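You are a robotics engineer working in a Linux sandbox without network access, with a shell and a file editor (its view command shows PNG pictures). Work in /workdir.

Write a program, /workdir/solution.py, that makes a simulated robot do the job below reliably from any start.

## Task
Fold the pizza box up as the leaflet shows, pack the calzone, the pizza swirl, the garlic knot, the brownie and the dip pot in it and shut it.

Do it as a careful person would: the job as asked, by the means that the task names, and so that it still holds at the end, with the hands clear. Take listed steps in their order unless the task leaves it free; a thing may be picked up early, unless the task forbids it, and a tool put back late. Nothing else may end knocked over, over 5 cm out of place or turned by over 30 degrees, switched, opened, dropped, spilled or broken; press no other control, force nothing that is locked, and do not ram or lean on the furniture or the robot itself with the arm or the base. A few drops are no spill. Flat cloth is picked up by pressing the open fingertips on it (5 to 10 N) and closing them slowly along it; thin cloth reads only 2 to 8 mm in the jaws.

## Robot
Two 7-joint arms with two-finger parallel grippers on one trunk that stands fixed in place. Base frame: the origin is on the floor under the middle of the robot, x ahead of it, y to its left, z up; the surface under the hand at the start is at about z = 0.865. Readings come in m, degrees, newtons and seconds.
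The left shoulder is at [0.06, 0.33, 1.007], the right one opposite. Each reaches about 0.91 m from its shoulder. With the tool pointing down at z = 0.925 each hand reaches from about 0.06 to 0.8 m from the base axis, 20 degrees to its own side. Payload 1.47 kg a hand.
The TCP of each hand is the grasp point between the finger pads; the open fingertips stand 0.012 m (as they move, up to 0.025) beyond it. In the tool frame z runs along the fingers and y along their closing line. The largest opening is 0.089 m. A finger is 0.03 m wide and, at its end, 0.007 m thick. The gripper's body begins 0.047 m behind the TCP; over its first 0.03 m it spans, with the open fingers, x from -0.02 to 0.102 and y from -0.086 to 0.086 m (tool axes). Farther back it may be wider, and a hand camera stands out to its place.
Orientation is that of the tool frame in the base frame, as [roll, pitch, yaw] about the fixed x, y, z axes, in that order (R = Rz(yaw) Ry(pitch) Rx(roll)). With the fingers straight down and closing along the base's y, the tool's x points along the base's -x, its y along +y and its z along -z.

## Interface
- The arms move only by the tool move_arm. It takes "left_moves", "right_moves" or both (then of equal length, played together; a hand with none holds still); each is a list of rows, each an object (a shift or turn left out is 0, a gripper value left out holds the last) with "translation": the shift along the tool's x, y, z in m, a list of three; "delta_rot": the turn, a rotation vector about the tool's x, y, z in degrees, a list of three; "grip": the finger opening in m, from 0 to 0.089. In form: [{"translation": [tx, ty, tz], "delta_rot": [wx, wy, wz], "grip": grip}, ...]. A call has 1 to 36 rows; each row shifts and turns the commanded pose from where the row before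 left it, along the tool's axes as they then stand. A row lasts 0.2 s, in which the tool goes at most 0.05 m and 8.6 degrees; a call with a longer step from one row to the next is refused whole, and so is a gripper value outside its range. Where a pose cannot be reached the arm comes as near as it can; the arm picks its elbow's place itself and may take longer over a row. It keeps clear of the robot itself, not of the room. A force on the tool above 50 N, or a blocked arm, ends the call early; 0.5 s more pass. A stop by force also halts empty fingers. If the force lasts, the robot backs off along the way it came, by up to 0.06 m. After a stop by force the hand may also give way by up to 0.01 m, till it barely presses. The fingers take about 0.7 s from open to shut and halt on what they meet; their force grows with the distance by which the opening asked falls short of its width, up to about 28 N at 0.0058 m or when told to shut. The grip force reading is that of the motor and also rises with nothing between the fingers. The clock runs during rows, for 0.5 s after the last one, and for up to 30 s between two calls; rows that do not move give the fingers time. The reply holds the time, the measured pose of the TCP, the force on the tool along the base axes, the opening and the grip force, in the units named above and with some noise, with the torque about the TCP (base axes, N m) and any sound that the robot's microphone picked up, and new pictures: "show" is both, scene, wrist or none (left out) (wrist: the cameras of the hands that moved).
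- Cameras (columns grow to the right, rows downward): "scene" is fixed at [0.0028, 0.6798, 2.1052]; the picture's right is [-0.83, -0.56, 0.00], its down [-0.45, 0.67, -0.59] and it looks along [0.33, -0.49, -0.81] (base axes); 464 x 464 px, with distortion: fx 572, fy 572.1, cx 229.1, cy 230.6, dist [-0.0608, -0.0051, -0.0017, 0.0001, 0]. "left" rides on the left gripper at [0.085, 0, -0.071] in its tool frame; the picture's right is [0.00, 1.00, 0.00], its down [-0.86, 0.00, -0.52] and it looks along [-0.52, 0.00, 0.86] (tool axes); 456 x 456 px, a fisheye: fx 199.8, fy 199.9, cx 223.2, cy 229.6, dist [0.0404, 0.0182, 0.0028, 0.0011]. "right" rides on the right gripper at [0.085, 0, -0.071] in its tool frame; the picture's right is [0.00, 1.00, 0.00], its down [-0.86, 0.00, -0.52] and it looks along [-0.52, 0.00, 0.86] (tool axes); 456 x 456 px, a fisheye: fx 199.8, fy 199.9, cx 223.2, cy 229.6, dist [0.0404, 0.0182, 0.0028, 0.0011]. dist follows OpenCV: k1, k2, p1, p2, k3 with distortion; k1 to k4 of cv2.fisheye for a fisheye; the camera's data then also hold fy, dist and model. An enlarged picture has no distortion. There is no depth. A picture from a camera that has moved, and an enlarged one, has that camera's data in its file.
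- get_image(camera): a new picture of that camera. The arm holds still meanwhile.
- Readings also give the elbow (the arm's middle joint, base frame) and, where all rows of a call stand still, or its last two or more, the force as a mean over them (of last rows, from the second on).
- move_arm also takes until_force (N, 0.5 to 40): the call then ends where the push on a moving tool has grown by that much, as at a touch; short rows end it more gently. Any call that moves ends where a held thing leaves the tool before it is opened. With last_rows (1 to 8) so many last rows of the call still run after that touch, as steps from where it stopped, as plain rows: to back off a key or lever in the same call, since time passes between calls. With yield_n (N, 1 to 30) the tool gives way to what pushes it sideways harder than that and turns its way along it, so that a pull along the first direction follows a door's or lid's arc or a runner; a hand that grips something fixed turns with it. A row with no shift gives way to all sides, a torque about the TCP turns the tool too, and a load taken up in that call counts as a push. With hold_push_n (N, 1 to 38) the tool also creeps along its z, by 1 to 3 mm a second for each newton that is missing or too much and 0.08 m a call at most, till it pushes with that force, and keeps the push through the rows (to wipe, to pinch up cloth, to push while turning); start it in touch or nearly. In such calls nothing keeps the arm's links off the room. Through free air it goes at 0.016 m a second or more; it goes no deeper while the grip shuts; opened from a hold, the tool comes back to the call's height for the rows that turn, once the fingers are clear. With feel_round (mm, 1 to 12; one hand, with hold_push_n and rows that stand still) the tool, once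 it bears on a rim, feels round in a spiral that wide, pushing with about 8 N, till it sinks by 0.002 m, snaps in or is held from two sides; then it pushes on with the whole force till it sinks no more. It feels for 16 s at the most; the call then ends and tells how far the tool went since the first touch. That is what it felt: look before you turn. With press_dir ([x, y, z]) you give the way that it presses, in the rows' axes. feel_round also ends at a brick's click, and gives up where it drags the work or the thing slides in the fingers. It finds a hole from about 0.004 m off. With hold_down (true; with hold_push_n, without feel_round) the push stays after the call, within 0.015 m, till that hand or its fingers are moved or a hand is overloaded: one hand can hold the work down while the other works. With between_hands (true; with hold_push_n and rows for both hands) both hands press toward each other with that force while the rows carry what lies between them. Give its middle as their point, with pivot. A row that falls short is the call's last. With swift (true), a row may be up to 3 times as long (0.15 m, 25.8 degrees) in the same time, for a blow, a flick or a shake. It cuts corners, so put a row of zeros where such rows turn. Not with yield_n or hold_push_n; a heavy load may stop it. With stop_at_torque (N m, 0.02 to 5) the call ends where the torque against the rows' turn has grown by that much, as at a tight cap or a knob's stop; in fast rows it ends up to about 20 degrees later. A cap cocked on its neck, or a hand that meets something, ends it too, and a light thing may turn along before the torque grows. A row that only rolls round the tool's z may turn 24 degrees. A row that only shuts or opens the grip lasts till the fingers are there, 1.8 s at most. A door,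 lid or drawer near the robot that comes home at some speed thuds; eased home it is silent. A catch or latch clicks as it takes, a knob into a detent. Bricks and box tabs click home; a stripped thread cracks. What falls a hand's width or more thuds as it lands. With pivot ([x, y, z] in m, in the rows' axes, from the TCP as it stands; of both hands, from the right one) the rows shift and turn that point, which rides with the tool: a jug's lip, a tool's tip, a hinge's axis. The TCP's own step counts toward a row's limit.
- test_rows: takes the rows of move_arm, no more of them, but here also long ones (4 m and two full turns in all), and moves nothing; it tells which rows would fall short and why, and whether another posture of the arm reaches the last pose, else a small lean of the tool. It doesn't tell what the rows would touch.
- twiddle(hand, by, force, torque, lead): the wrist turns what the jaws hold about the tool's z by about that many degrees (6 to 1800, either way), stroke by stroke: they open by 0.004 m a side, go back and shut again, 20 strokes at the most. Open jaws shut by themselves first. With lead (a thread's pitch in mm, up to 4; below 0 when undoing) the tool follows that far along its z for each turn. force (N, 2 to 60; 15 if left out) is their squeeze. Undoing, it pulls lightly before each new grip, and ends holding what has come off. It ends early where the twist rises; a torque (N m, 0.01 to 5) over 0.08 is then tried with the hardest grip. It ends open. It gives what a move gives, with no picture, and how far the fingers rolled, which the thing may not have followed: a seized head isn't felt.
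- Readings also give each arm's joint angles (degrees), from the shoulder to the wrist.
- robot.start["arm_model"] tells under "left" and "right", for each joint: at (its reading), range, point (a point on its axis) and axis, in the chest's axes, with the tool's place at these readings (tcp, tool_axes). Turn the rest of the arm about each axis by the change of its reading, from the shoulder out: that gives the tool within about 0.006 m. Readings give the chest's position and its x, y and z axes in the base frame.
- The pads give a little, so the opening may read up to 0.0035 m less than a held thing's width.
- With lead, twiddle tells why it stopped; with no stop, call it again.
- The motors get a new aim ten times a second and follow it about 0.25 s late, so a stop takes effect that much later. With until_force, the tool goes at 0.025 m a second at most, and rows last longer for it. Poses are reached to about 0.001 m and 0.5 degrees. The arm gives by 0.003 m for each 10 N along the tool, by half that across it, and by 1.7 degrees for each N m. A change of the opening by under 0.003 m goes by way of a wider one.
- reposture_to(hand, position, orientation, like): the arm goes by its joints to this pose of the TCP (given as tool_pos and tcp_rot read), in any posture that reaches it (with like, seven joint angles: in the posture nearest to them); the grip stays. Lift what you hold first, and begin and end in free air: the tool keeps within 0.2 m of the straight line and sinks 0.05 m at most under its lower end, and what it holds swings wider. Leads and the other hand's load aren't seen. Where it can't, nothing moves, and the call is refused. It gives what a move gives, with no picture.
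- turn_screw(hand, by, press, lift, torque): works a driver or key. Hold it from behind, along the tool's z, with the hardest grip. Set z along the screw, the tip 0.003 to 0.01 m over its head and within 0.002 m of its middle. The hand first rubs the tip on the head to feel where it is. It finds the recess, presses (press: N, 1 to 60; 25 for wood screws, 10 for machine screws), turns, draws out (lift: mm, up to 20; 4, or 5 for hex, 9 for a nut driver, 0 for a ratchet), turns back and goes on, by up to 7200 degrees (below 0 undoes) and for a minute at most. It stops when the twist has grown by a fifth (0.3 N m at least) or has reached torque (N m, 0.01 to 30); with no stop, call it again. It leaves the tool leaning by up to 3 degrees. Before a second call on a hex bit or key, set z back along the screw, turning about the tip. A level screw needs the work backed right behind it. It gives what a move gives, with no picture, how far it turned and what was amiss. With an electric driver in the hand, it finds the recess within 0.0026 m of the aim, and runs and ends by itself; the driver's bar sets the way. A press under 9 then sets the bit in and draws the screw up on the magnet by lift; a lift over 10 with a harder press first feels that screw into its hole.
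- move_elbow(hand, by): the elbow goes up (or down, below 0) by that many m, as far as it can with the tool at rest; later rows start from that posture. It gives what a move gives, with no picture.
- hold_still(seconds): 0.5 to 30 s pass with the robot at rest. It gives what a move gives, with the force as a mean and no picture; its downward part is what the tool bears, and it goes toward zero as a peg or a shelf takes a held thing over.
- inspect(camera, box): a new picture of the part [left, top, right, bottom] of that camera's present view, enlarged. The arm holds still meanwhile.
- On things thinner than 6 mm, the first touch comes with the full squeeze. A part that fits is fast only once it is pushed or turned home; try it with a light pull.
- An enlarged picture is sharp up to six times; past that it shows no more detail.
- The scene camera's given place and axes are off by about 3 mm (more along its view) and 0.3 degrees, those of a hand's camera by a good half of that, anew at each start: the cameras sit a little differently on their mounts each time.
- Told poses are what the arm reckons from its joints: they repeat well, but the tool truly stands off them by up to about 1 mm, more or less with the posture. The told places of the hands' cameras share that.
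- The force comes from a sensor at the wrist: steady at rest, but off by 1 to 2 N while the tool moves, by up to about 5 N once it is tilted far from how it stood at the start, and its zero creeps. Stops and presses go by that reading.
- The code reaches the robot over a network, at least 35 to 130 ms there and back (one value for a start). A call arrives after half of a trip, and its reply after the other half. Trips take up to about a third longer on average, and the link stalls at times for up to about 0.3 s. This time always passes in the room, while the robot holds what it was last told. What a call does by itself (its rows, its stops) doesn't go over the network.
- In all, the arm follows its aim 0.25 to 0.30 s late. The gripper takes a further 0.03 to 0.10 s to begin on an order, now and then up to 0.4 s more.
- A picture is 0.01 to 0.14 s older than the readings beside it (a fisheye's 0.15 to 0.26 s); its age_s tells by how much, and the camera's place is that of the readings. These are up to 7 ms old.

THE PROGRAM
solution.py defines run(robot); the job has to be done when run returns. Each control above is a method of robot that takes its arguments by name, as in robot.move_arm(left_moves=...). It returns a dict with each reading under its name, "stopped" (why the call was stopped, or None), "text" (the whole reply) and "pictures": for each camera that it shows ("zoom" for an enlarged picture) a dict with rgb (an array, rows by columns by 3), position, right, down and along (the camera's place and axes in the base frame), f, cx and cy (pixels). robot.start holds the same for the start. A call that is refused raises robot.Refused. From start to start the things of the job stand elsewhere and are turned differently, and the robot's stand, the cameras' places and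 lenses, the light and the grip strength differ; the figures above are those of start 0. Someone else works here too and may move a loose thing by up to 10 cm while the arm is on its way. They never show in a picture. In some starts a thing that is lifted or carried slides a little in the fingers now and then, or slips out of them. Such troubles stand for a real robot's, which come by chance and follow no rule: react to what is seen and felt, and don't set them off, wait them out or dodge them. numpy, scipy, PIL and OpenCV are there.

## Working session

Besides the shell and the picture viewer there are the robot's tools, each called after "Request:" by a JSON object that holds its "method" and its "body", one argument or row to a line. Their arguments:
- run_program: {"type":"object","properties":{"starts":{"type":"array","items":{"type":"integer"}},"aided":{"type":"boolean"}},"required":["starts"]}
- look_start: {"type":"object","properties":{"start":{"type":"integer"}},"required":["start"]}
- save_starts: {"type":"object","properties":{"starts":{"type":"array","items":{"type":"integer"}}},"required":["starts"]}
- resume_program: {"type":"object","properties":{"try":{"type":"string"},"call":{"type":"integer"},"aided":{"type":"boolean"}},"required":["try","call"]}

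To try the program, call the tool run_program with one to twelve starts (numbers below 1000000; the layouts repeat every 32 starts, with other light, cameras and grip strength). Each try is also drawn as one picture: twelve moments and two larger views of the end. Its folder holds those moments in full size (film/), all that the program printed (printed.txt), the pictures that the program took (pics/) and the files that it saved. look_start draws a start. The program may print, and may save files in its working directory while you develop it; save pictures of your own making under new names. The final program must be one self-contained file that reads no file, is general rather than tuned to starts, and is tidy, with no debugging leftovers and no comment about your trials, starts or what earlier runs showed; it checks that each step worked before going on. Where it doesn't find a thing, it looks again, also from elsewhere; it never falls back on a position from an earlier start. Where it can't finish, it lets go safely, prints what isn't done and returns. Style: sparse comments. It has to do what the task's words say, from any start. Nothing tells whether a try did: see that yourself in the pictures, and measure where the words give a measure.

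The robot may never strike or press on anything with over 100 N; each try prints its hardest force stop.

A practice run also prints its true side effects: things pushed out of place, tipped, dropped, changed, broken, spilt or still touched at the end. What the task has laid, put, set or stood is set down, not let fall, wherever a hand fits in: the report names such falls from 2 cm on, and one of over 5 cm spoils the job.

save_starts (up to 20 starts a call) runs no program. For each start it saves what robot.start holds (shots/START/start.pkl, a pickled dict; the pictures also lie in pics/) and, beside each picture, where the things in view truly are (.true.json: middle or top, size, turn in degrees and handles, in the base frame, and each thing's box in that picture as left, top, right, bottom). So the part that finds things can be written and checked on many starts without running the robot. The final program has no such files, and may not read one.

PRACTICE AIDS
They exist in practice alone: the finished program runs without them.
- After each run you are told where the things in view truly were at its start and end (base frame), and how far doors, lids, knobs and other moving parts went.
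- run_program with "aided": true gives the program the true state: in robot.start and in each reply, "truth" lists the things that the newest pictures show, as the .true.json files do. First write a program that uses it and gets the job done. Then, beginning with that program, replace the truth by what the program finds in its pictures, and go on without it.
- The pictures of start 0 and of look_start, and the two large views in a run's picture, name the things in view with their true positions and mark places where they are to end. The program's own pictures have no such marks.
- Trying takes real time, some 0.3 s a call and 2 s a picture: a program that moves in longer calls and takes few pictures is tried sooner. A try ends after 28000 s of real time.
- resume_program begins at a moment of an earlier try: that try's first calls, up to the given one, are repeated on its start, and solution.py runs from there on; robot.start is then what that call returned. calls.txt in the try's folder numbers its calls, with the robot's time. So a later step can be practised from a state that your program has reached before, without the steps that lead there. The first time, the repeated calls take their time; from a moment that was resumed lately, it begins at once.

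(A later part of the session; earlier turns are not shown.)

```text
truly, at the start (base frame, m): pizza box middle [0.528, -0.212, 0.866], turned -83.0 degrees; calzone middle [0.407, 0.019, 0.888], turned -173.0 degrees; pizza box inside top [0.53, -0.212, 0.868], turned -83.0 degrees; pizza swirl middle [0.358, 0.171, 0.886], turned 97.0 degrees; garlic knot middle [0.44, 0.173, 0.888], turned 97.0 degrees; brownie middle [0.444, 0.095, 0.887], turned 97.0 degrees; dip pot middle [0.362, 0.091, 0.888], turned 97.0 degrees; pizza box inner wall middle [0.359, -0.232, 0.866], turned to 0.0 degrees (shut 90.0, open 0.0); serving board middle [0.404, 0.093, 0.871], turned 93.0 degrees; pizza box wall top middle [0.386, -0.229, 0.866], turned to -0.0 degrees (shut 90.0, open 0.0); pizza box front wall middle [0.413, -0.226, 0.866], turned to -0.0 degrees (shut 90.0, open 0.0); pizza box left front ear middle [0.399, -0.117, 0.866], turned to -0.0 degrees (shut 90.0, open 0.0); pizza box right front ear middle [0.425, -0.336, 0.866], turned to -0.0 degrees (shut 90.0, open 0.0); pizza box left side middle [0.515, -0.102, 0.866], turned to 0.0 degrees (shut 90.0, open 0.0); pizza box right side middle [0.541, -0.322, 0.866], turned to 0.0 degrees (shut 90.0, open 0.0); slice of bread middle [0.645, 0.14, 0.893], turned -80.0 degrees
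truly, at the end (base frame, m): pizza box middle [0.452, -0.157, 0.866], turned -76.0 degrees; calzone middle [0.457, -0.157, 0.879], turned -76.0 degrees; pizza box inside top [0.453, -0.157, 0.868], turned -76.0 degrees; pizza swirl middle [0.516, -0.176, 0.877], turned 108.0 degrees; garlic knot middle [0.416, -0.201, 0.879], turned 108.0 degrees; brownie middle [0.397, -0.132, 0.878], turned 105.0 degrees; dip pot middle [0.496, -0.107, 0.879], turned 107.0 degrees; pizza box right lid wing middle [0.631, -0.195, 0.97], turned to 94.0 degrees (shut 90.0, open 0.0); pizza box left lid wing middle [0.59, -0.037, 0.97], turned to 87.9 degrees (shut 90.0, open 0.0); pizza box right side middle [0.473, -0.241, 0.891], turned to 91.3 degrees (shut 90.0, open 0.0); pizza box left side middle [0.43, -0.074, 0.891], turned to 90.8 degrees (shut 90.0, open 0.0); pizza box right back ear middle [0.553, -0.193, 0.89], turned to 87.5 degrees (shut 90.0, open 0.0); pizza box left back ear middle [0.523, -0.078, 0.89], turned to 89.8 degrees (shut 90.0, open 0.0); pizza box lid flap middle [0.659, -0.105, 1.052], turned to 50.0 degrees (shut 90.0, open 0.0); pizza box lid middle [0.625, -0.113, 0.958], turned to 41.4 degrees (shut 90.0, open 0.0); pizza box wall top middle [0.366, -0.179, 0.915], turned to 88.4 degrees (shut 90.0, open 0.0)
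truly, parts that move: pizza box inner wall turns from 90 (shut) to 0 (open) degrees: 0 at the start, 0 to 108.7 on the way, 90.7 at the end; pizza box wall top turns from 90 (shut) to 0 (open) degrees: -0 at the start, -0 to 89.8 on the way, 88.4 at the end; pizza box front wall turns from 90 (shut) to 0 (open) degrees: -0 at the start, -0 to 90.4 on the way, 89.4 at the end; pizza box left front ear turns from 90 (shut) to 0 (open) degrees: -0 at the start, -66.8 to 158.6 on the way, 89.6 at the end; pizza box right front ear turns from 90 (shut) to 0 (open) degrees: -0 at the start, -75.3 to 154.9 on the way, 89.6 at the end; pizza box left side turns from 90 (shut) to 0 (open) degrees: 0 at the start, 0 to 157.3 on the way, 90.8 at the end; pizza box right side turns from 90 (shut) to 0 (open) degrees: 0 at the start, 0 to 159.8 on the way, 91.3 at the end; pizza box left back ear turns from 90 (shut) to 0 (open) degrees: 0 at the start, -66.7 to 155.7 on the way, 89.8 at the end
the lid catches on something
Not done: shut the lid

start 167: the program ran to its end; ended at 618 s after 279 calls; force stops 0; side effects: none; picture: runs/074_start167/film.png
truly, at the start (base frame, m): pizza box middle [0.4, -0.161, 0.866], turned -59.0 degrees; calzone middle [0.393, 0.297, 0.888], turned 2.0 degrees; pizza box inside top [0.401, -0.16, 0.868], turned -59.0 degrees; pizza swirl middle [0.428, 0.141, 0.886], turned -88.0 degrees; garlic knot middle [0.347, 0.146, 0.888], turned -88.0 degrees; brownie middle [0.35, 0.224, 0.887], turned -88.0 degrees; dip pot middle [0.432, 0.221, 0.888], turned -88.0 degrees; serving board middle [0.39, 0.223, 0.871], turned -92.0 degrees; pizza box left side middle [0.343, -0.066, 0.866], turned to 0.0 degrees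 (shut 90.0, open 0.0); slice of bread middle [0.595, 0.24, 0.893], turned -80.0 degrees; pizza box left front ear middle [0.242, -0.127, 0.866], turned to -0.0 degrees (shut 90.0, open 0.0); pizza box left back ear middle [0.441, -0.007, 0.866], turned to 0.0 degrees (shut 90.0, open 0.0); pizza box front wall middle [0.301, -0.221, 0.866], turned to -0.0 degrees (shut 90.0, open 0.0); pizza box back wall middle [0.499, -0.101, 0.866], turned to -0.0 degrees (shut 90.0, open 0.0); pizza box wall top middle [0.277, -0.235, 0.866], turned to -0.0 degrees (shut 90.0, open 0.0); pizza box left lid wing middle [0.544, 0.044, 0.866], turned to 0.0 degrees (shut 90.0, open 0.0)
truly, at the end (base frame, m): pizza box right lid wing middle [0.433, -0.232, 0.894], turned to 94.6 degrees (shut 90.0, open 0.0); pizza box left lid wing middle [0.435, -0.071, 0.894], turned to 93.8 degrees (shut 90.0, open 0.0); pizza box right side middle [0.429, -0.238, 0.891], turned to 91.3 degrees (shut 90.0, open 0.0); pizza box left side middle [0.431, -0.065, 0.891], turned to 90.0 degrees (shut 90.0, open 0.0); pizza box lid middle [0.437, -0.152, 0.913], turned to 93.6 degrees (shut 90.0, open 0.0); pizza box wall top middle [0.341, -0.15, 0.915], turned to 89.6 degrees (shut 90.0, open 0.0); pizza box back wall middle [0.523, -0.153, 0.891], turned to 87.4 degrees (shut 90.0, open 0.0); pizza box inner wall middle [0.345, -0.15, 0.891], turned to 89.6 degrees (shut 90.0, open 0.0); pizza box front wall middle [0.338, -0.15, 0.891], turned to 89.4 degrees (shut 90.0, open 0.0); serving board middle [0.39, 0.223, 0.871], turned -92.0 degrees; slice of bread middle [0.595, 0.24, 0.893], turned -80.0 degrees; wooden board middle [0.685, 0.22, 0.876], turned -2.0 degrees; bread roll middle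 [0.745, 0.21, 0.91]
truly, parts that move: pizza box left side turns from 90 (shut) to 0 (open) degrees: 0 at the start, 0 to 158.2 on the way, 90 at the end; pizza box left front ear turns from 90 (shut) to 0 (open) degrees: -0 at the start, -70.2 to 155.6 on the way, 89.6 at the end; pizza box left back ear turns from 90 (shut) to 0 (open) degrees: 0 at the start, -70.2 to 155.1 on the way, 89.4 at the end; pizza box front wall turns from 90 (shut) to 0 (open) degrees: -0 at the start, -0 to 90.5 on the way, 89.4 at the end; pizza box back wall turns from 90 (shut) to 0 (open) degrees: -0 at the start, -0.2 to 90.5 on the way, 87.4 at the end; pizza box wall top turns from 90 (shut) to 0 (open) degrees: -0 at the start, -0 to 96.3 on the way, 89.6 at the end; pizza box left lid wing turns from 90 (shut) to 0 (open) degrees: 0 at the start, 0 to 158 on the way, 93.8 at the end; pizza box right side turns from 90 (shut) to 0 (open) degrees: 0 at the start, 0 to 157.7 on the way, 91.3 at the end
The box is folded, packed and shut.

start 168: the program ran to its end; ended at 606 s after 271 calls; force stops 0; side effects: none; picture: runs/074_start168/film.png
truly, at the start (base frame, m): pizza box middle [0.46, -0.071, 0.866], turned -89.0 degrees; calzone middle [0.336, 0.144, 0.888], turned 167.0 degrees; pizza box inside top [0.462, -0.071, 0.868], turned -89.0 degrees; pizza swirl middle [0.342, 0.303, 0.886], turned 77.0 degrees; garlic knot middle [0.42, 0.277, 0.888], turned 77.0 degrees; brownie middle [0.397, 0.202, 0.887], turned 77.0 degrees; dip pot middle [0.318, 0.227, 0.888], turned 77.0 degrees; serving board middle [0.358, 0.214, 0.871], turned 73.0 degrees; pizza box left side middle [0.459, 0.039, 0.866], turned to 0.0 degrees (shut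 90.0, open 0.0); pizza box left back ear middle [0.574, 0.041, 0.866], turned to 0.0 degrees (shut 90.0, open 0.0); pizza box back wall middle [0.576, -0.07, 0.866], turned to -0.0 degrees (shut 90.0, open 0.0); pizza box left front ear middle [0.341, 0.038, 0.866], turned to -0.0 degrees (shut 90.0, open 0.0); pizza box front wall middle [0.344, -0.073, 0.866], turned to -0.0 degrees (shut 90.0, open 0.0); pizza box wall top middle [0.317, -0.073, 0.866], turned to -0.0 degrees (shut 90.0, open 0.0); pizza box right side middle [0.462, -0.182, 0.866], turned to 0.0 degrees (shut 90.0, open 0.0); pizza box inner wall middle [0.29, -0.074, 0.866], turned to 0.0 degrees (shut 90.0, open 0.0)
truly, at the end (base frame, m): pizza box left lid wing middle [0.437, -0.071, 0.894], turned to 96.7 degrees (shut 90.0, open 0.0); pizza box right lid wing middle [0.434, -0.232, 0.894], turned to 93.4 degrees (shut 90.0, open 0.0); pizza box left side middle [0.433, -0.064, 0.891], turned to 90.8 degrees (shut 90.0, open 0.0); pizza box right side middle [0.43, -0.237, 0.891], turned to 90.1 degrees (shut 90.0, open 0.0); pizza box lid middle [0.439, -0.151, 0.912], turned to 93.8 degrees (shut 90.0, open 0.0); pizza box wall top middle [0.343, -0.149, 0.915], turned to 85.8 degrees (shut 90.0, open 0.0); pizza box back wall middle [0.524, -0.152, 0.891], turned to 87.5 degrees (shut 90.0, open 0.0); pizza box lid flap middle [0.351, -0.149, 0.891], turned to 85.9 degrees (shut 90.0, open 0.0); pizza box inner wall middle [0.347, -0.149, 0.891], turned to 93.4 degrees (shut 90.0, open 0.0); pizza box front wall middle [0.34, -0.149, 0.891], turned to 89.4 degrees (shut 90.0, open 0.0); serving board middle [0.358, 0.214, 0.871], turned 73.0 degrees; slice of bread middle [0.595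, 0.24, 0.893], turned -80.0 degrees; wooden board middle [0.685, 0.22, 0.876], turned -2.0 degrees; bread roll middle [0.745, 0.21, 0.91]
truly, parts that move: pizza box left side turns from 90 (shut) to 0 (open) degrees: 0 at the start, 0 to 158.7 on the way, 90.8 at the end; pizza box left back ear turns from 90 (shut) to 0 (open) degrees: 0 at the start, -71.6 to 149.1 on the way, 89.5 at the end; pizza box back wall turns from 90 (shut) to 0 (open) degrees: -0 at the start, -0.2 to 90.5 on the way, 87.5 at the end; pizza box left front ear turns from 90 (shut) to 0 (open) degrees: -0 at the start, -71.7 to 159.8 on the way, 89.6 at the end; pizza box front wall turns from 90 (shut) to 0 (open) degrees: -0 at the start, -0 to 90.3 on the way, 89.4 at the end; pizza box wall top turns from 90 (shut) to 0 (open) degrees: -0 at the start, -0 to 92.1 on the way, 85.8 at the end; pizza box right side turns from 90 (shut) to 0 (open) degrees: 0 at the start, 0 to 158.1 on the way, 90.1 at the end; pizza box inner wall turns from 90 (shut) to 0 (open) degrees: 0 at the start, 0 to 109.5 on the way, 93.4 at the end
The box is folded, packed and shut.

start 169: the program ran to its end; ended at 583 s after 266 calls; force stops 0; side effects: none; picture: runs/074_start169/film.png
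truly, at the start (base frame, m): pizza box middle [0.507, -0.07, 0.866], turned -82.0 degrees; calzone middle [0.394, 0.334, 0.888], turned 3.0 degrees; pizza box inside top [0.509, -0.07, 0.868], turned -82.0 degrees; pizza swirl middle [0.434, 0.18, 0.886], turned -87.0 degrees; garlic knot middle [0.352, 0.182, 0.888], turned -87.0 degrees; brownie middle [0.353, 0.26, 0.887], turned -87.0 degrees; dip pot middle [0.435, 0.26, 0.888], turned -87.0 degrees; serving board middle [0.393, 0.26, 0.871], turned -91.0 degrees; pizza box front wall middle [0.392, -0.087, 0.866], turned to -0.0 degrees (shut 90.0, open 0.0); pizza box wall top middle [0.365, -0.091, 0.866], turned to -0.0 degrees (shut 90.0, open 0.0); pizza box inner wall middle [0.339, -0.095, 0.866], turned to 0.0 degrees (shut 90.0, open 0.0); pizza box left front ear middle [0.375, 0.022, 0.866], turned to -0.0 degrees (shut 90.0, open 0.0); pizza box right front ear middle [0.407, -0.197, 0.866], turned to -0.0 degrees (shut 90.0, open 0.0); pizza box left side middle [0.491, 0.039, 0.866], turned to 0.0 degrees (shut 90.0, open 0.0); pizza box right side middle [0.523, -0.18, 0.866], turned to 0.0 degrees (shut 90.0, open 0.0); pizza box back wall middle [0.622, -0.054, 0.866], turned to -0.0 degrees (shut 90.0, open 0.0)
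truly, at the end (base frame, m): pizza box right lid wing middle [0.476, -0.18, 0.894], turned to 93.8 degrees (shut 90.0, open 0.0); pizza box left lid wing middle [0.482, -0.018, 0.894], turned to 93.3 degrees (shut 90.0, open 0.0); pizza box left side middle [0.478, -0.013, 0.891], turned to 90.2 degrees (shut 90.0, open 0.0); pizza box right side middle [0.471, -0.185, 0.891], turned to 90.0 degrees (shut 90.0, open 0.0); pizza box lid middle [0.481, -0.099, 0.913], turned to 93.5 degrees (shut 90.0, open 0.0); pizza box back wall middle [0.567, -0.102, 0.891], turned to 87.4 degrees (shut 90.0, open 0.0); pizza box wall top middle [0.386, -0.096, 0.915], turned to 84.6 degrees (shut 90.0, open 0.0); pizza box lid flap middle [0.394, -0.096, 0.892], turned to 86.2 degrees (shut 90.0, open 0.0); pizza box inner wall middle [0.39, -0.096, 0.891], turned to 94.5 degrees (shut 90.0, open 0.0); pizza box front wall middle [0.383, -0.096, 0.891], turned to 89.4 degrees (shut 90.0, open 0.0); serving board middle [0.393, 0.26, 0.871], turned -91.0 degrees; slice of bread middle [0.645, 0.29, 0.893], turned -80.0 degrees; wooden board middle [0.735, 0.27, 0.876], turned -2.0 degrees; bread roll middle [0.795, 0.26, 0.91]
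truly, parts that move: pizza box front wall turns from 90 (shut) to 0 (open) degrees: -0 at the start, -0 to 90.5 on the way, 89.4 at the end; pizza box wall top turns from 90 (shut) to 0 (open) degrees: -0 at the start, -0 to 92.1 on the way, 84.6 at the end; pizza box inner wall turns from 90 (shut) to 0 (open) degrees: 0 at the start, 0 to 109.1 on the way, 94.5 at the end; pizza box left front ear turns from 90 (shut) to 0 (open) degrees: -0 at the start, -68.8 to 156.3 on the way, 89.6 at the end; pizza box right front ear turns from 90 (shut) to 0 (open) degrees: -0 at the start, -71.2 to 154.7 on the way, 89.6 at the end; pizza box left side turns from 90 (shut) to 0 (open) degrees: 0 at the start, 0 to 157.8 on the way, 90.2 at the end; pizza box right side turns from 90 (shut) to 0 (open) degrees: 0 at the start, 0 to 158.5 on the way, 90 at the end; pizza box back wall turns from 90 (shut) to 0 (open) degrees: -0 at the start, -0.2 to 90.5 on the way, 87.4 at the end
The box is folded, packed and shut.

start 170: the program ran to its end; ended at 597 s after 272 calls; force stops 0; side effects: none; picture: runs/074_start170/film.png
truly, at the start (base frame, m): pizza box middle [0.481, -0.191, 0.866], turned -99.0 degrees; calzone middle [0.394, 0.072, 0.888], turned -162.0 degrees; pizza box inside top [0.482, -0.191, 0.868], turned -99.0 degrees; pizza swirl middle [0.318, 0.212, 0.886], turned 108.0 degrees; garlic knot middle [0.398, 0.23, 0.888], turned 108.0 degrees; brownie middle [0.416, 0.154, 0.887], turned 108.0 degrees; dip pot middle [0.337, 0.134, 0.888], turned 108.0 degrees; serving board middle [0.377, 0.144, 0.871], turned 104.0 degrees; pizza box front wall middle [0.366, -0.172, 0.866], turned to -0.0 degrees (shut 90.0, open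 0.0); pizza box wall top middle [0.339, -0.168, 0.866], turned to -0.0 degrees (shut 90.0, open 0.0); pizza box inner wall middle [0.313, -0.163, 0.866], turned to 0.0 degrees (shut 90.0, open 0.0); pizza box left front ear middle [0.382, -0.063, 0.866], turned to -0.0 degrees (shut 90.0, open 0.0); pizza box left side middle [0.498, -0.081, 0.866], turned to 0.0 degrees (shut 90.0, open 0.0); pizza box right front ear middle [0.347, -0.281, 0.866], turned to -0.0 degrees (shut 90.0, open 0.0); pizza box right side middle [0.463, -0.3, 0.866], turned to 0.0 degrees (shut 90.0, open 0.0); slice of bread middle [0.595, 0.19, 0.893], turned -80.0 degrees
truly, at the end (base frame, m): pizza box left lid wing middle [0.435, -0.099, 0.895], turned to 93.2 degrees (shut 90.0, open 0.0); pizza box right lid wing middle [0.432, -0.26, 0.895], turned to 95.0 degrees (shut 90.0, open 0.0); pizza box left side middle [0.431, -0.093, 0.891], turned to 89.9 degrees (shut 90.0, open 0.0); pizza box right side middle [0.428, -0.266, 0.891], turned to 90.0 degrees (shut 90.0, open 0.0); pizza box lid middle [0.436, -0.18, 0.914], turned to 93.1 degrees (shut 90.0, open 0.0); pizza box wall top middle [0.341, -0.179, 0.915], turned to 86.1 degrees (shut 90.0, open 0.0); pizza box back wall middle [0.522, -0.181, 0.891], turned to 87.4 degrees (shut 90.0, open 0.0); pizza box lid flap middle [0.349, -0.179, 0.893], turned to 86.5 degrees (shut 90.0, open 0.0); pizza box inner wall middle [0.345, -0.179, 0.891], turned to 93.0 degrees (shut 90.0, open 0.0); pizza box front wall middle [0.337, -0.179, 0.891], turned to 89.4 degrees (shut 90.0, open 0.0); serving board middle [0.377, 0.144, 0.871], turned 104.0 degrees; slice of bread middle [0.595, 0.19, 0.893], turned -80.0 degrees; wooden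 board middle [0.685, 0.17, 0.876], turned -2.0 degrees; bread roll middle [0.745, 0.16, 0.91]
truly, parts that move: pizza box front wall turns from 90 (shut) to 0 (open) degrees: -0 at the start, -0 to 90.5 on the way, 89.4 at the end; pizza box wall top turns from 90 (shut) to 0 (open) degrees: -0 at the start, -0 to 92 on the way, 86.1 at the end; pizza box inner wall turns from 90 (shut) to 0 (open) degrees: 0 at the start, 0 to 109 on the way, 93 at the end; pizza box left front ear turns from 90 (shut) to 0 (open) degrees: -0 at the start, -69.4 to 155.5 on the way, 89.6 at the end; pizza box left side turns from 90 (shut) to 0 (open) degrees: 0 at the start, 0 to 158 on the way, 89.9 at the end; pizza box right front ear turns from 90 (shut) to 0 (open) degrees: -0 at the start, -69.1 to 156.3 on the way, 89.6 at the end; pizza box right side turns from 90 (shut) to 0 (open) degrees: 0 at the start, 0 to 157.9 on the way, 90 at the end; pizza box left back ear turns from 90 (shut) to 0 (open) degrees: 0 at the start, -69.4 to 153.9 on the way, 89.4 at the end
The box is folded, packed and shut.

start 171: the program ran to its end; ended at 597 s after 264 calls; force stops 0; side effects: none; picture: runs/074_start171/film.png
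truly, at the start (base frame, m): pizza box middle [0.474, -0.239, 0.866], turned -66.0 degrees; calzone middle [0.406, 0.126, 0.888], turned 2.0 degrees; pizza box inside top [0.475, -0.238, 0.868], turned -66.0 degrees; pizza swirl middle [0.442, -0.029, 0.886], turned -88.0 degrees; garlic knot middle [0.36, -0.024, 0.888], turned -88.0 degrees; brownie middle [0.363, 0.054, 0.887], turned -88.0 degrees; dip pot middle [0.445, 0.051, 0.888], turned -88.0 degrees; pizza box left front ear middle [0.322, -0.185, 0.866], turned to -0.0 degrees (shut 90.0, open 0.0); pizza box left side middle [0.429, -0.137, 0.866], turned to 0.0 degrees (shut 90.0, open 0.0); serving board middle [0.403, 0.053, 0.871], turned -92.0 degrees; pizza box front wall middle [0.368, -0.285, 0.866], turned to -0.0 degrees (shut 90.0, open 0.0); pizza box wall top middle [0.343, -0.296, 0.866], turned to -0.0 degrees (shut 90.0, open 0.0); pizza box inner wall middle [0.318, -0.307, 0.866], turned to -0.0 degrees (shut 90.0, open 0.0); pizza box left back ear middle [0.534, -0.091, 0.866], turned to 0.0 degrees (shut 90.0, open 0.0); pizza box back wall middle [0.58, -0.192, 0.866], turned to -0.0 degrees (shut 90.0, open 0.0); pizza box right front ear middle [0.411, -0.387, 0.866], turned to -0.0 degrees (shut 90.0, open 0.0)
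truly, at the end (base frame, m): pizza box left lid wing middle [0.444, -0.108, 0.892], turned to 94.5 degrees (shut 90.0, open 0.0); pizza box right lid wing middle [0.435, -0.269, 0.892], turned to 94.3 degrees (shut 90.0, open 0.0); pizza box left side middle [0.439, -0.102, 0.891], turned to 89.9 degrees (shut 90.0, open 0.0); pizza box right side middle [0.43, -0.274, 0.891], turned to 91.5 degrees (shut 90.0, open 0.0); pizza box lid middle [0.442, -0.189, 0.911], turned to 94.6 degrees (shut 90.0, open 0.0); pizza box wall top middle [0.346, -0.184, 0.915], turned to 84.4 degrees (shut 90.0, open 0.0); pizza box back wall middle [0.527, -0.193, 0.891], turned to 87.5 degrees (shut 90.0, open 0.0); pizza box inner wall middle [0.35, -0.184, 0.892], turned to 94.7 degrees (shut 90.0, open 0.0); pizza box lid flap middle [0.355, -0.184, 0.888], turned to 85.1 degrees (shut 90.0, open 0.0); pizza box front wall middle [0.343, -0.184, 0.891], turned to 89.4 degrees (shut 90.0, open 0.0); serving board middle [0.403, 0.053, 0.871], turned -92.0 degrees; slice of bread middle [0.645, 0.14, 0.893], turned -80.0 degrees; wooden board middle [0.735, 0.12, 0.876], turned -2.0 degrees; bread roll middle [0.795, 0.11, 0.91]
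truly, parts that move: pizza box left front ear turns from 90 (shut) to 0 (open) degrees: -0 at the start, -59.8 to 157.3 on the way, 89.6 at the end; pizza box left side turns from 90 (shut) to 0 (open) degrees: 0 at the start, 0 to 155.1 on the way, 89.9 at the end; pizza box front wall turns from 90 (shut) to 0 (open) degrees: -0 at the start, -0 to 90.4 on the way, 89.4 at the end; pizza box wall top turns from 90 (shut) to 0 (open) degrees: -0 at the start, -0 to 91.4 on the way, 84.4 at the end; pizza box inner wall turns from 90 (shut) to 0 (open) degrees: -0 at the start, -0 to 105.3 on the way, 94.7 at the end; pizza box left back ear turns from 90 (shut) to 0 (open) degrees: 0 at the start, -59.7 to 153.6 on the way, 89.4 at the end; pizza box back wall turns from 90 (shut) to 0 (open) degrees: -0 at the start, -0.2 to 90.5 on the way, 87.5 at the end; pizza box right front ear turns from 90 (shut) to 0 (open) degrees: -0 at the start, -69.5 to 159.1 on the way, 89.6 at the end
The box is folded, packed and shut.
```

```bash
cd /workdir; ls runs/074_start166/pics/*.png | xargs -n1 basename | tail -22 | tr '\n' ' '; echo; sed -n '250,400p' runs/074_start166/calls.txt | awk '{printf "%s:%s:%s  ", $1,$2,substr($4,1,4)} END{print ""}'; python3 tools/mont.py /tmp/m.png 4 400 $(ls runs/074_start166/pics/*.png | tail -16); cat tools/un.py; sed -n 1,104p src/b_model.py
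```

```text
310_left.png 311_left.png 334_left.png 335_right.png 337_left.png 338_right.png 356_left.png 357_right.png 359_left.png 360_right.png 377_left.png 378_right.png 380_left.png 381_right.png 398_left.png 399_right.png 401_left.png 402_right.png 420_left.png 421_right.png 423_left.png 424_right.png 
250:554.1:move  251:554.2:get_  252:555.8:move  253:555.8:get_  254:557.2:move  255:559.4:move  256:561.0:move  257:562.1:hold  258:563.1:hold  259:564.3:move  260:566.3:move  261:566.4:get_  262:568.4:move  263:569.4:move  264:571.4:move  265:573.7:move  266:575.5:move  267:575.5:get_  268:575.7:get_  269:577.0:move  270:577.0:get_  271:577.2:get_  272:581.5:move  273:583.9:move  274:589.5:move  275:593.0:hold  276:595.0:move  277:599.6:move  278:601.3:move  279:603.5:move  280:606.9:move  281:608.7:move  282:610.7:move  283:614.3:move  284:617.6:move  285:619.4:move  286:620.6:move  287:627.1:hold  288:629.5:move  289:637.5:move  290:638.8:move  291:640.3:repo  292:640.4:get_  293:640.4:get_  294:641.9:move  295:642.0:get_  296:642.0:get_  297:653.2:move  298:655.6:move  299:661.3:move  300:664.9:hold  301:666.0:move  302:670.6:move  303:672.4:move  304:674.6:move  305:676.0:move  306:677.9:move  307:679.1:move  308:679.8:move  309:681.2:move  310:689.0:move  311:690.4:move  312:690.4:get_  313:690.5:get_  314:692.0:move  315:692.0:get_  316:692.1:get_  317:704.7:move  318:706.3:move  319:708.1:move  320:710.2:move  321:712.9:move  322:714.7:move  323:716.6:move  324:720.2:move  325:723.6:move  326:725.4:move  327:726.5:move  328:733.1:hold  329:735.5:move  330:743.2:move  331:744.6:move  332:744.7:get_  333:744.8:get_  334:748.3:move  335:748.4:get_  336:748.5:get_  337:761.2:move  338:762.7:move  339:764.5:move  340:766.7:move  341:769.3:move  342:771.1:move  343:773.1:move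  344:776.7:move  345:780.0:move  346:781.8:move  347:783.0:move  348:789.5:hold  349:791.9:move  350:799.7:move  351:801.1:move  352:801.1:get_  353:801.2:get_  354:802.7:move  355:802.8:get_  356:802.8:get_  357:815.7:move  358:817.3:move  359:819.1:move  360:821.2:move  361:823.9:move  362:825.7:move  363:827.6:move  364:831.2:move  365:834.6:move  366:836.4:move  367:837.5:move  368:844.1:hold  369:846.5:move  370:854.4:move  371:855.8:move  372:856.9:repo  373:857.0:get_  374:857.0:get_  375:858.5:move  376:858.6:get_  377:858.6:get_  378:864.2:move  379:865.0:move  
"rebuild the state of an unaided run from its pictures"
exec(open('/workdir/tools/vt.py').read())
import cv2,os
cv2.setNumThreads(1)
def pic(f):
    c=json.load(open(f[:-4]+'.json')); c['rgb']=cv2.imread(f)[...,::-1].copy(); return c
def tool_of(c):
    r,d,a=(vec(*c[k]) for k in ('right','down','along'))
    R=np.c_[unit(-.856*d-.517*a),r,unit(-.517*d+.856*a)]
    return vec(*c['position'])*1000-R@(85,0,-71),R
def pairs(d):
    F=sorted(glob.glob(d+'/pics/*.png')); n=lambda f:int(os.path.basename(f)[:3])
    return [(a,b) for a,b in zip(F,F[1:]) if a.endswith('left.png') and b.endswith('right.png') and n(b)==n(a)+1]
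def views(pair,white,gap=0,mounts=None):
    P=[pic(f) for f in pair]; H=[(*tool_of(p),gap) for p in P]; V=[View(p,H,white[h]) for p,h in zip(P,ARM)]
    if mounts:
        for v,h,t in zip(V,ARM,H): v.mount(mounts[h],t[1])
    return V,H
def state(d):
    f=d+'/state.pkl'
    if os.path.exists(f): return pickle.load(open(f,'rb'))
    white={h:View(pic(f'{d}/pics/000_{a}.png')).white for h,a in ARM.items()}; P=pairs(d)
    V,H=views(P[0],white,89); frame=fit_pose(V[1:],{},vec(480,-180,0),200,45)[0]
    shots=[(h,v,t[1],fit_pose([v],{},frame)[0]) for h,v,t in zip(ARM,V,H)]
    V,H=views(P[1],white); frame=fit_pose(V,{},frame,14,3.5)[0]
    shots+=[(h,v,t[1],fit_pose([v],{},frame)[0]) for h,v,t in zip(ARM,V,H)]
    frame,mounts=calibrate(shots); fe,re_,things=find_lane([s[1] for s in shots],frame)
    S=dict(frame=frame,white=white,mounts=mounts,front_edge=fe,right_edge=re_,things=things); pickle.dump(S,open(f,'wb')); return S
def rough(H):
    a,b=H[0][0],H[1][0]; yaw=np.degrees(np.arctan2(b[0]-a[0],a[1]-b[1])); m=(a+b)/2-rot(Z,yaw)@(20,0,0)
    return vec(m[0],m[1],yaw)

# ---------------------------------------------------------------- the box's shape

def blank():
    """name: (parent, a point of the hinge, direction away from it, outline that begins and ends at the hinge)."""
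    def across(x0, x1, y0, y1):
        return [(x0, y0), (x1, y1), (x1, -y1), (x0, -y0)]

    panels = {
        'floor': (None, (0, 0), (1, 0), across(-91.6, 91.6, 86.5, 86.5)),
        'front': ('floor', (-91.6, 0), (-1, 0), across(-91.6, -139.6, 87.5, 87.5)),
        'rim': ('front', (-139.6, 0), (-1, 0), across(-139.6, -146.5, 83, 83)),
        'inner': ('rim', (-146.5, 0), (-1, 0), across(-146.5, -192, 83, 81)),
        'back': ('floor', (91.6, 0), (1, 0), across(91.6, 140.3, 86.5, 86.5)),
        'lid': ('back', (140.3, 0), (1, 0), across(140.3, 312, 82.2, 82.2)),
        'flap': ('lid', (312, 0), (1, 0), across(312, 352, 77, 65.5)),
    }
    for s, side in ARM.items():
        def mirrored(*points):
            return [(x, s * y) for x, y in points]

        panels[f'{side} side'] = ('floor', (0, s * 86.5), (0, s), mirrored(
            (-88.2, 86.5), (-88.2, 134.5), (88.2, 134.5), (88.2, 86.5)))
        panels[f'{side} front ear'] = (f'{side} side', (-88.2, 0), (-1, 0), mirrored(
            (-88.2, 88.5), (-147.5, 88.5), (-147.5, 122), (-128, 132.5), (-88.2, 132.5)))
        panels[f'{side} back ear'] = (f'{side} side', (88.2, 0), (1, 0), mirrored(
            (88.2, 88.5), (143.5, 88.5), (143.5, 122), (125, 132.5), (88.2, 132.5)))
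        panels[f'{side} wing'] = ('lid', (0, s * 82.2), (0, s), mirrored(
            (147, 82.2), (155, 99), (170, 113), (192, 122), (290, 122), (306, 82.2)))
    return panels


PANELS = blank()
HINGED_SIDES = {'front': (1,), 'rim': (1,), 'back': (1,), 'lid': (0, 1, 2),
                'left side': (0, 2), 'right side': (0, 2)}
CARRIES = {'front': ('rim', 'inner'), 'back': ('lid', 'left wing', 'right wing', 'flap'),
           'lid': ('left wing', 'right wing', 'flap')}


def fold(angles):
    """Each panel's rotation and shift from the flat blank into the box frame."""
    placed = {}
    for name, (parent, hinge, away, _) in PANELS.items():
        R0, t0 = placed.get(parent, (np.eye(3), np.zeros(3)))
        R, p = rot(np.cross(vec(*away, 0), Z), angles.get(name, 0)), vec(*hinge, 1.5)
        placed[name] = R0 @ R, R0 @ (p - R @ p) + t0
    return placed


def flat_pieces(name, length=26):
    """A panel's edges as short pieces: five points, the outward normal, and the face (0: the hinge's outside)."""
    outline = np.array(PANELS[name][3], float)
    pieces = []
    for i, (a, b) in enumerate(zip(outline, np.roll(outline, -1, 0))):
        if i in HINGED_SIDES.get(name, ()) or np.linalg.norm(b - a) < 10:
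            continue
        out = unit([(b - a)[1], -(b - a)[0]])
        out *= np.sign(out @ (a - outline.mean(0)))
        n = int(np.ceil(np.linalg.norm(b - a) / length))
        for k in range(n):
            line = a + (b - a) * ((k + np.linspace(.1, .9, 5)) / n)[:, None]
            if i == len(outline) - 1:
                pieces.append((np.c_[line + out, [0] * 5], vec(*out, 0), 0))
            else:
                pieces += [(np.c_[line, [1.5 + 1.5 * face] * 5], vec(*out, 0), face) for face in (1, -1)]
    return [np.array(column) for column in zip(*pieces)]


PIECES = {name: flat_pieces(name) for name in PANELS if name != 'floor'}


def covered(placed, eye, points, own=None):
    """Which points a panel hides from the eye."""
    hidden = np.zeros(len(points), bool)
    for name, (R, t) in placed.items():
        if name == own:
            continue
        a, b = (eye - t) @ R - vec(0, 0, 1.5), (points - t) @ R - vec(0, 0, 1.5)
        share = a[2] / (a[2] - b[:, 2] + 1e-9)
        hit = a[:2] + share[:, None] * (b[:, :2] - a[:2])
        corners = np.array(PANELS[name][3], float)
        along, rel = np.roll(corners, -1, 0) - corners, hit[:, None] - corners
        turn = along[:, 0] * rel[..., 1] - along[:, 1] * rel[..., 0]
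        hidden |= (share > 0) & (share < 1) & ((turn > 0).all(1) | (turn < 0).all(1))
    return hidden


def visible_edges(angles, eye, names=None):
    """The edge pieces that an eye in the box frame sees, and their outward normals."""
    placed, points, normals = fold(angles), [], []
    for name, (line, out, face) in PIECES.items():
        if names and name not in names:
            continue
        R, t = placed[name]
        line, out = line @ R.T + t, out @ R.T
        sight = unit(eye - line[:, 2])
        facing = sight @ R[:, 2]
        seen = np.where(face == 0, (facing < 0) & (angles.get(name, 0) > 45),
                        (face * facing > 0) | ((sight * out).sum(1) > .1))
        seen &= ~covered(placed, eye, line[:, 2], name)
        points.append(line[seen])
        normals.append(out[seen])
    return np.concatenate(points), np.concatenate(normals)
```

View /tmp/m.png

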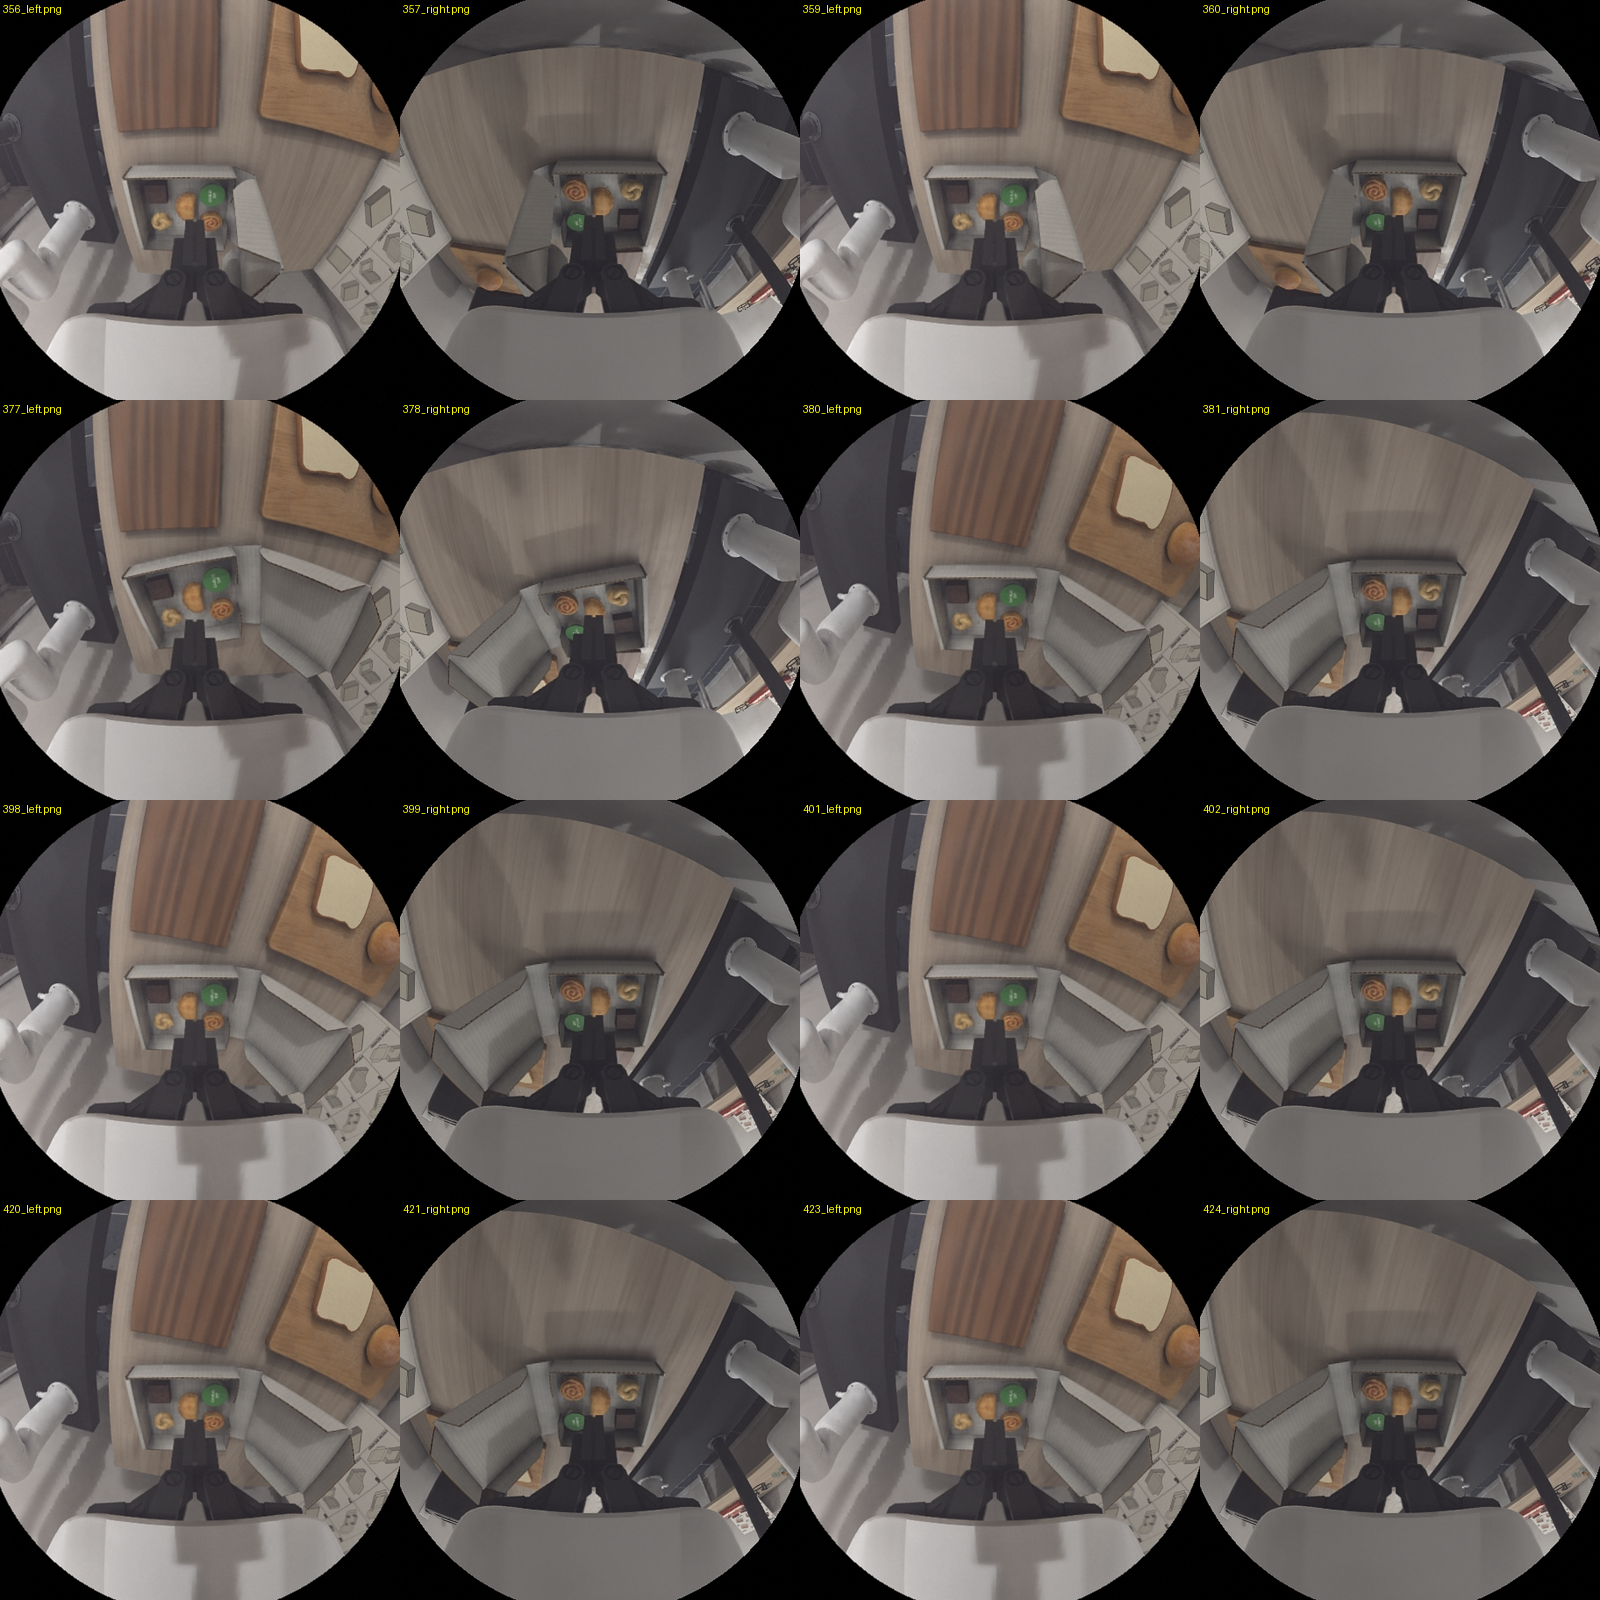

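```bash
cd /workdir && python3 tools/mont.py /tmp/m.png 3 500 runs/074_start166/pics/{311_left,334_left,335_right,337_left,356_left,357_right}.png; cat tools/vt.py; sed -n 1,215p src/c_vision.py | grep -n "def fit_hinge" -A32; sed -n 1,215p src/c_vision.py | grep -n "def fit_pose" -A30;  sed -n 1,215p src/c_vision.py | grep -n "def ring_shows" -A22; nproc
```

```text
import sys,pickle,time,json,glob
sys.path.insert(0,'/workdir/tools')
from mont import mont
import numpy as np
np.set_printoptions(precision=2,suppress=True,linewidth=200)
for f in sorted(glob.glob('/workdir/src/[a-c]_*.py')): exec(compile(open(f).read(),f,'exec'))
def hands_of(r):
    return [(vec(*r[a+'_tool_pos'])*1000,Rotation.from_euler('xyz',r[a+'_tcp_rot'],degrees=True).as_matrix(),r[a+'_finger_gap']*1000) for a in ('left','right')]
def truth(i):
    T={}
    for c in ['scene','left','right']:
        for t in json.load(open(f'/workdir/shots/{i}/pics/000_{c}.true.json'))['things']: T[t['name']]=t
    return T
def tpose(b): return vec(b['centre'][0]*1000,b['centre'][1]*1000,(b['yaw']+180)%180-90)
def draw(view,angles,pose,k=2,col=(255,0,0),im=None):
    if im is None: im=cv2.resize(view.rgb.astype(np.uint8),None,fx=k,fy=k,interpolation=cv2.INTER_CUBIC)
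    p,_=visible_edges(angles,to_local(pose,view.eye)); p=to_world(pose,p); ok=view.sees(p[:,2])
    for q,o in zip(view.project(p),ok):
        for u in q[::2]: cv2.circle(im,tuple(int(round(x)) for x in (u+.5)*k-.5),1,col if o else (0,0,255),-1)
    return im
139:def fit_hinge(views, angles, pose, name, low, high):
140-    """The angle at which the edges of a panel, and of those that it carries, match best."""
141-    names = [name, *CARRIES.get(name, ())]
142-
143-    def score(angle):
144-        found = []
145-        for view in views:
146-            pieces = to_world(pose, visible_edges({**angles, name: angle}, to_local(pose, view.eye), names)[0])
147-            pieces = pieces[view.sees(pieces[:, 2])]
148-            if len(pieces):
149-                found += list(view.match(pieces, 1))
150-        return sum(found) / (len(found) + 3)
151-
152-    best = max(np.arange(low, high + 1, 2.), key=score)
153-    return max(best + np.arange(-1.5, 2, .5), key=score)
154-
155-
156-def ring_shows(views, angles, pose):
157-    """Whether the red ring printed on the lid's outside is seen where these angles put it."""
158-    (R, t), turn, redder = fold(angles)['lid'], np.arange(0, 360, 5), []
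159-    rings = to_world(pose, np.array([np.c_[226 + r * cos(turn), r * sin(turn), 0 * turn] for r in (54, 59, 64)]) @ R.T + t)
160-    for view in views:
161-        inner, on, outer = view.sample(view.blurred(.7), view.project(rings))[..., 2]
162-        redder += list((np.minimum(inner, outer) - on)[view.sees(rings).all(0)])
163-    return len(redder) > 20 and np.median(redder) > .03
164-
165-
166-def edge_marks(view, pose):
167-    """Where the flat blank's upper outline really runs in a picture: points, their pixels, and the normals there."""
168-    pieces, out = visible_edges({}, to_local(pose, view.eye))
169-    keep = (pieces[:, 2, 2] > 2) & view.sees(to_world(pose, pieces[:, 2]))
170-    keep &= ~covered(fold({}), vec(0, 0, 900), pieces[:, 2] * (1, 1, 0) + 6 * out)
171-    pieces, out = pieces[keep], out[keep]
126:def fit_pose(views, angles, pose, span=12, turn=4, names=None):
127-    """The pose within span and turn of the given one whose edges match best, and how well they do."""
128-    step = min(span / 4, 8)
129-    while True:
130-        shifts, turns = np.arange(-span, span + .01, step), np.arange(-turn, turn + .01, min(step / 3, turn))
131-        trials = pose + np.stack(np.meshgrid(shifts, shifts, turns), -1).reshape(-1, 3)
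132-        scores = pose_scores(views, angles, pose, trials, max(step, 1), names)
133-        pose = trials[scores.argmax()]
134-        if step < .5:
135-            return pose, scores.max()
136-        span, turn, step = 1.5 * step, step / 2, step / 2
137-
138-
139-def fit_hinge(views, angles, pose, name, low, high):
140-    """The angle at which the edges of a panel, and of those that it carries, match best."""
141-    names = [name, *CARRIES.get(name, ())]
142-
143-    def score(angle):
144-        found = []
145-        for view in views:
146-            pieces = to_world(pose, visible_edges({**angles, name: angle}, to_local(pose, view.eye), names)[0])
147-            pieces = pieces[view.sees(pieces[:, 2])]
148-            if len(pieces):
149-                found += list(view.match(pieces, 1))
150-        return sum(found) / (len(found) + 3)
151-
152-    best = max(np.arange(low, high + 1, 2.), key=score)
153-    return max(best + np.arange(-1.5, 2, .5), key=score)
154-
155-
156-def ring_shows(views, angles, pose):
156:def ring_shows(views, angles, pose):
157-    """Whether the red ring printed on the lid's outside is seen where these angles put it."""
158-    (R, t), turn, redder = fold(angles)['lid'], np.arange(0, 360, 5), []
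159-    rings = to_world(pose, np.array([np.c_[226 + r * cos(turn), r * sin(turn), 0 * turn] for r in (54, 59, 64)]) @ R.T + t)
160-    for view in views:
161-        inner, on, outer = view.sample(view.blurred(.7), view.project(rings))[..., 2]
162-        redder += list((np.minimum(inner, outer) - on)[view.sees(rings).all(0)])
163-    return len(redder) > 20 and np.median(redder) > .03
164-
165-
166-def edge_marks(view, pose):
167-    """Where the flat blank's upper outline really runs in a picture: points, their pixels, and the normals there."""
168-    pieces, out = visible_edges({}, to_local(pose, view.eye))
169-    keep = (pieces[:, 2, 2] > 2) & view.sees(to_world(pose, pieces[:, 2]))
170-    keep &= ~covered(fold({}), vec(0, 0, 900), pieces[:, 2] * (1, 1, 0) + 6 * out)
171-    pieces, out = pieces[keep], out[keep]
172-    uv = view.project(to_world(pose, pieces))
173-    normal = unit(uv[:, -1] - uv[:, 0])[:, ::-1] * (1, -1)
174-    normal *= np.sign(((view.project(to_world(pose, pieces[:, 2] + out)) - uv[:, 2]) * normal).sum(1))[:, None]
175-    shifts = np.arange(-3.5, 3.6, .1)
176-    profile = view.sample(view.blurred(.7), uv[:, None] + shifts[:, None, None] * normal[:, None, None])[..., 0].mean(2)
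177-    drop = profile[:, :-14] - profile[:, 14:]
178-    clear = drop.max(1) > .04
2
```

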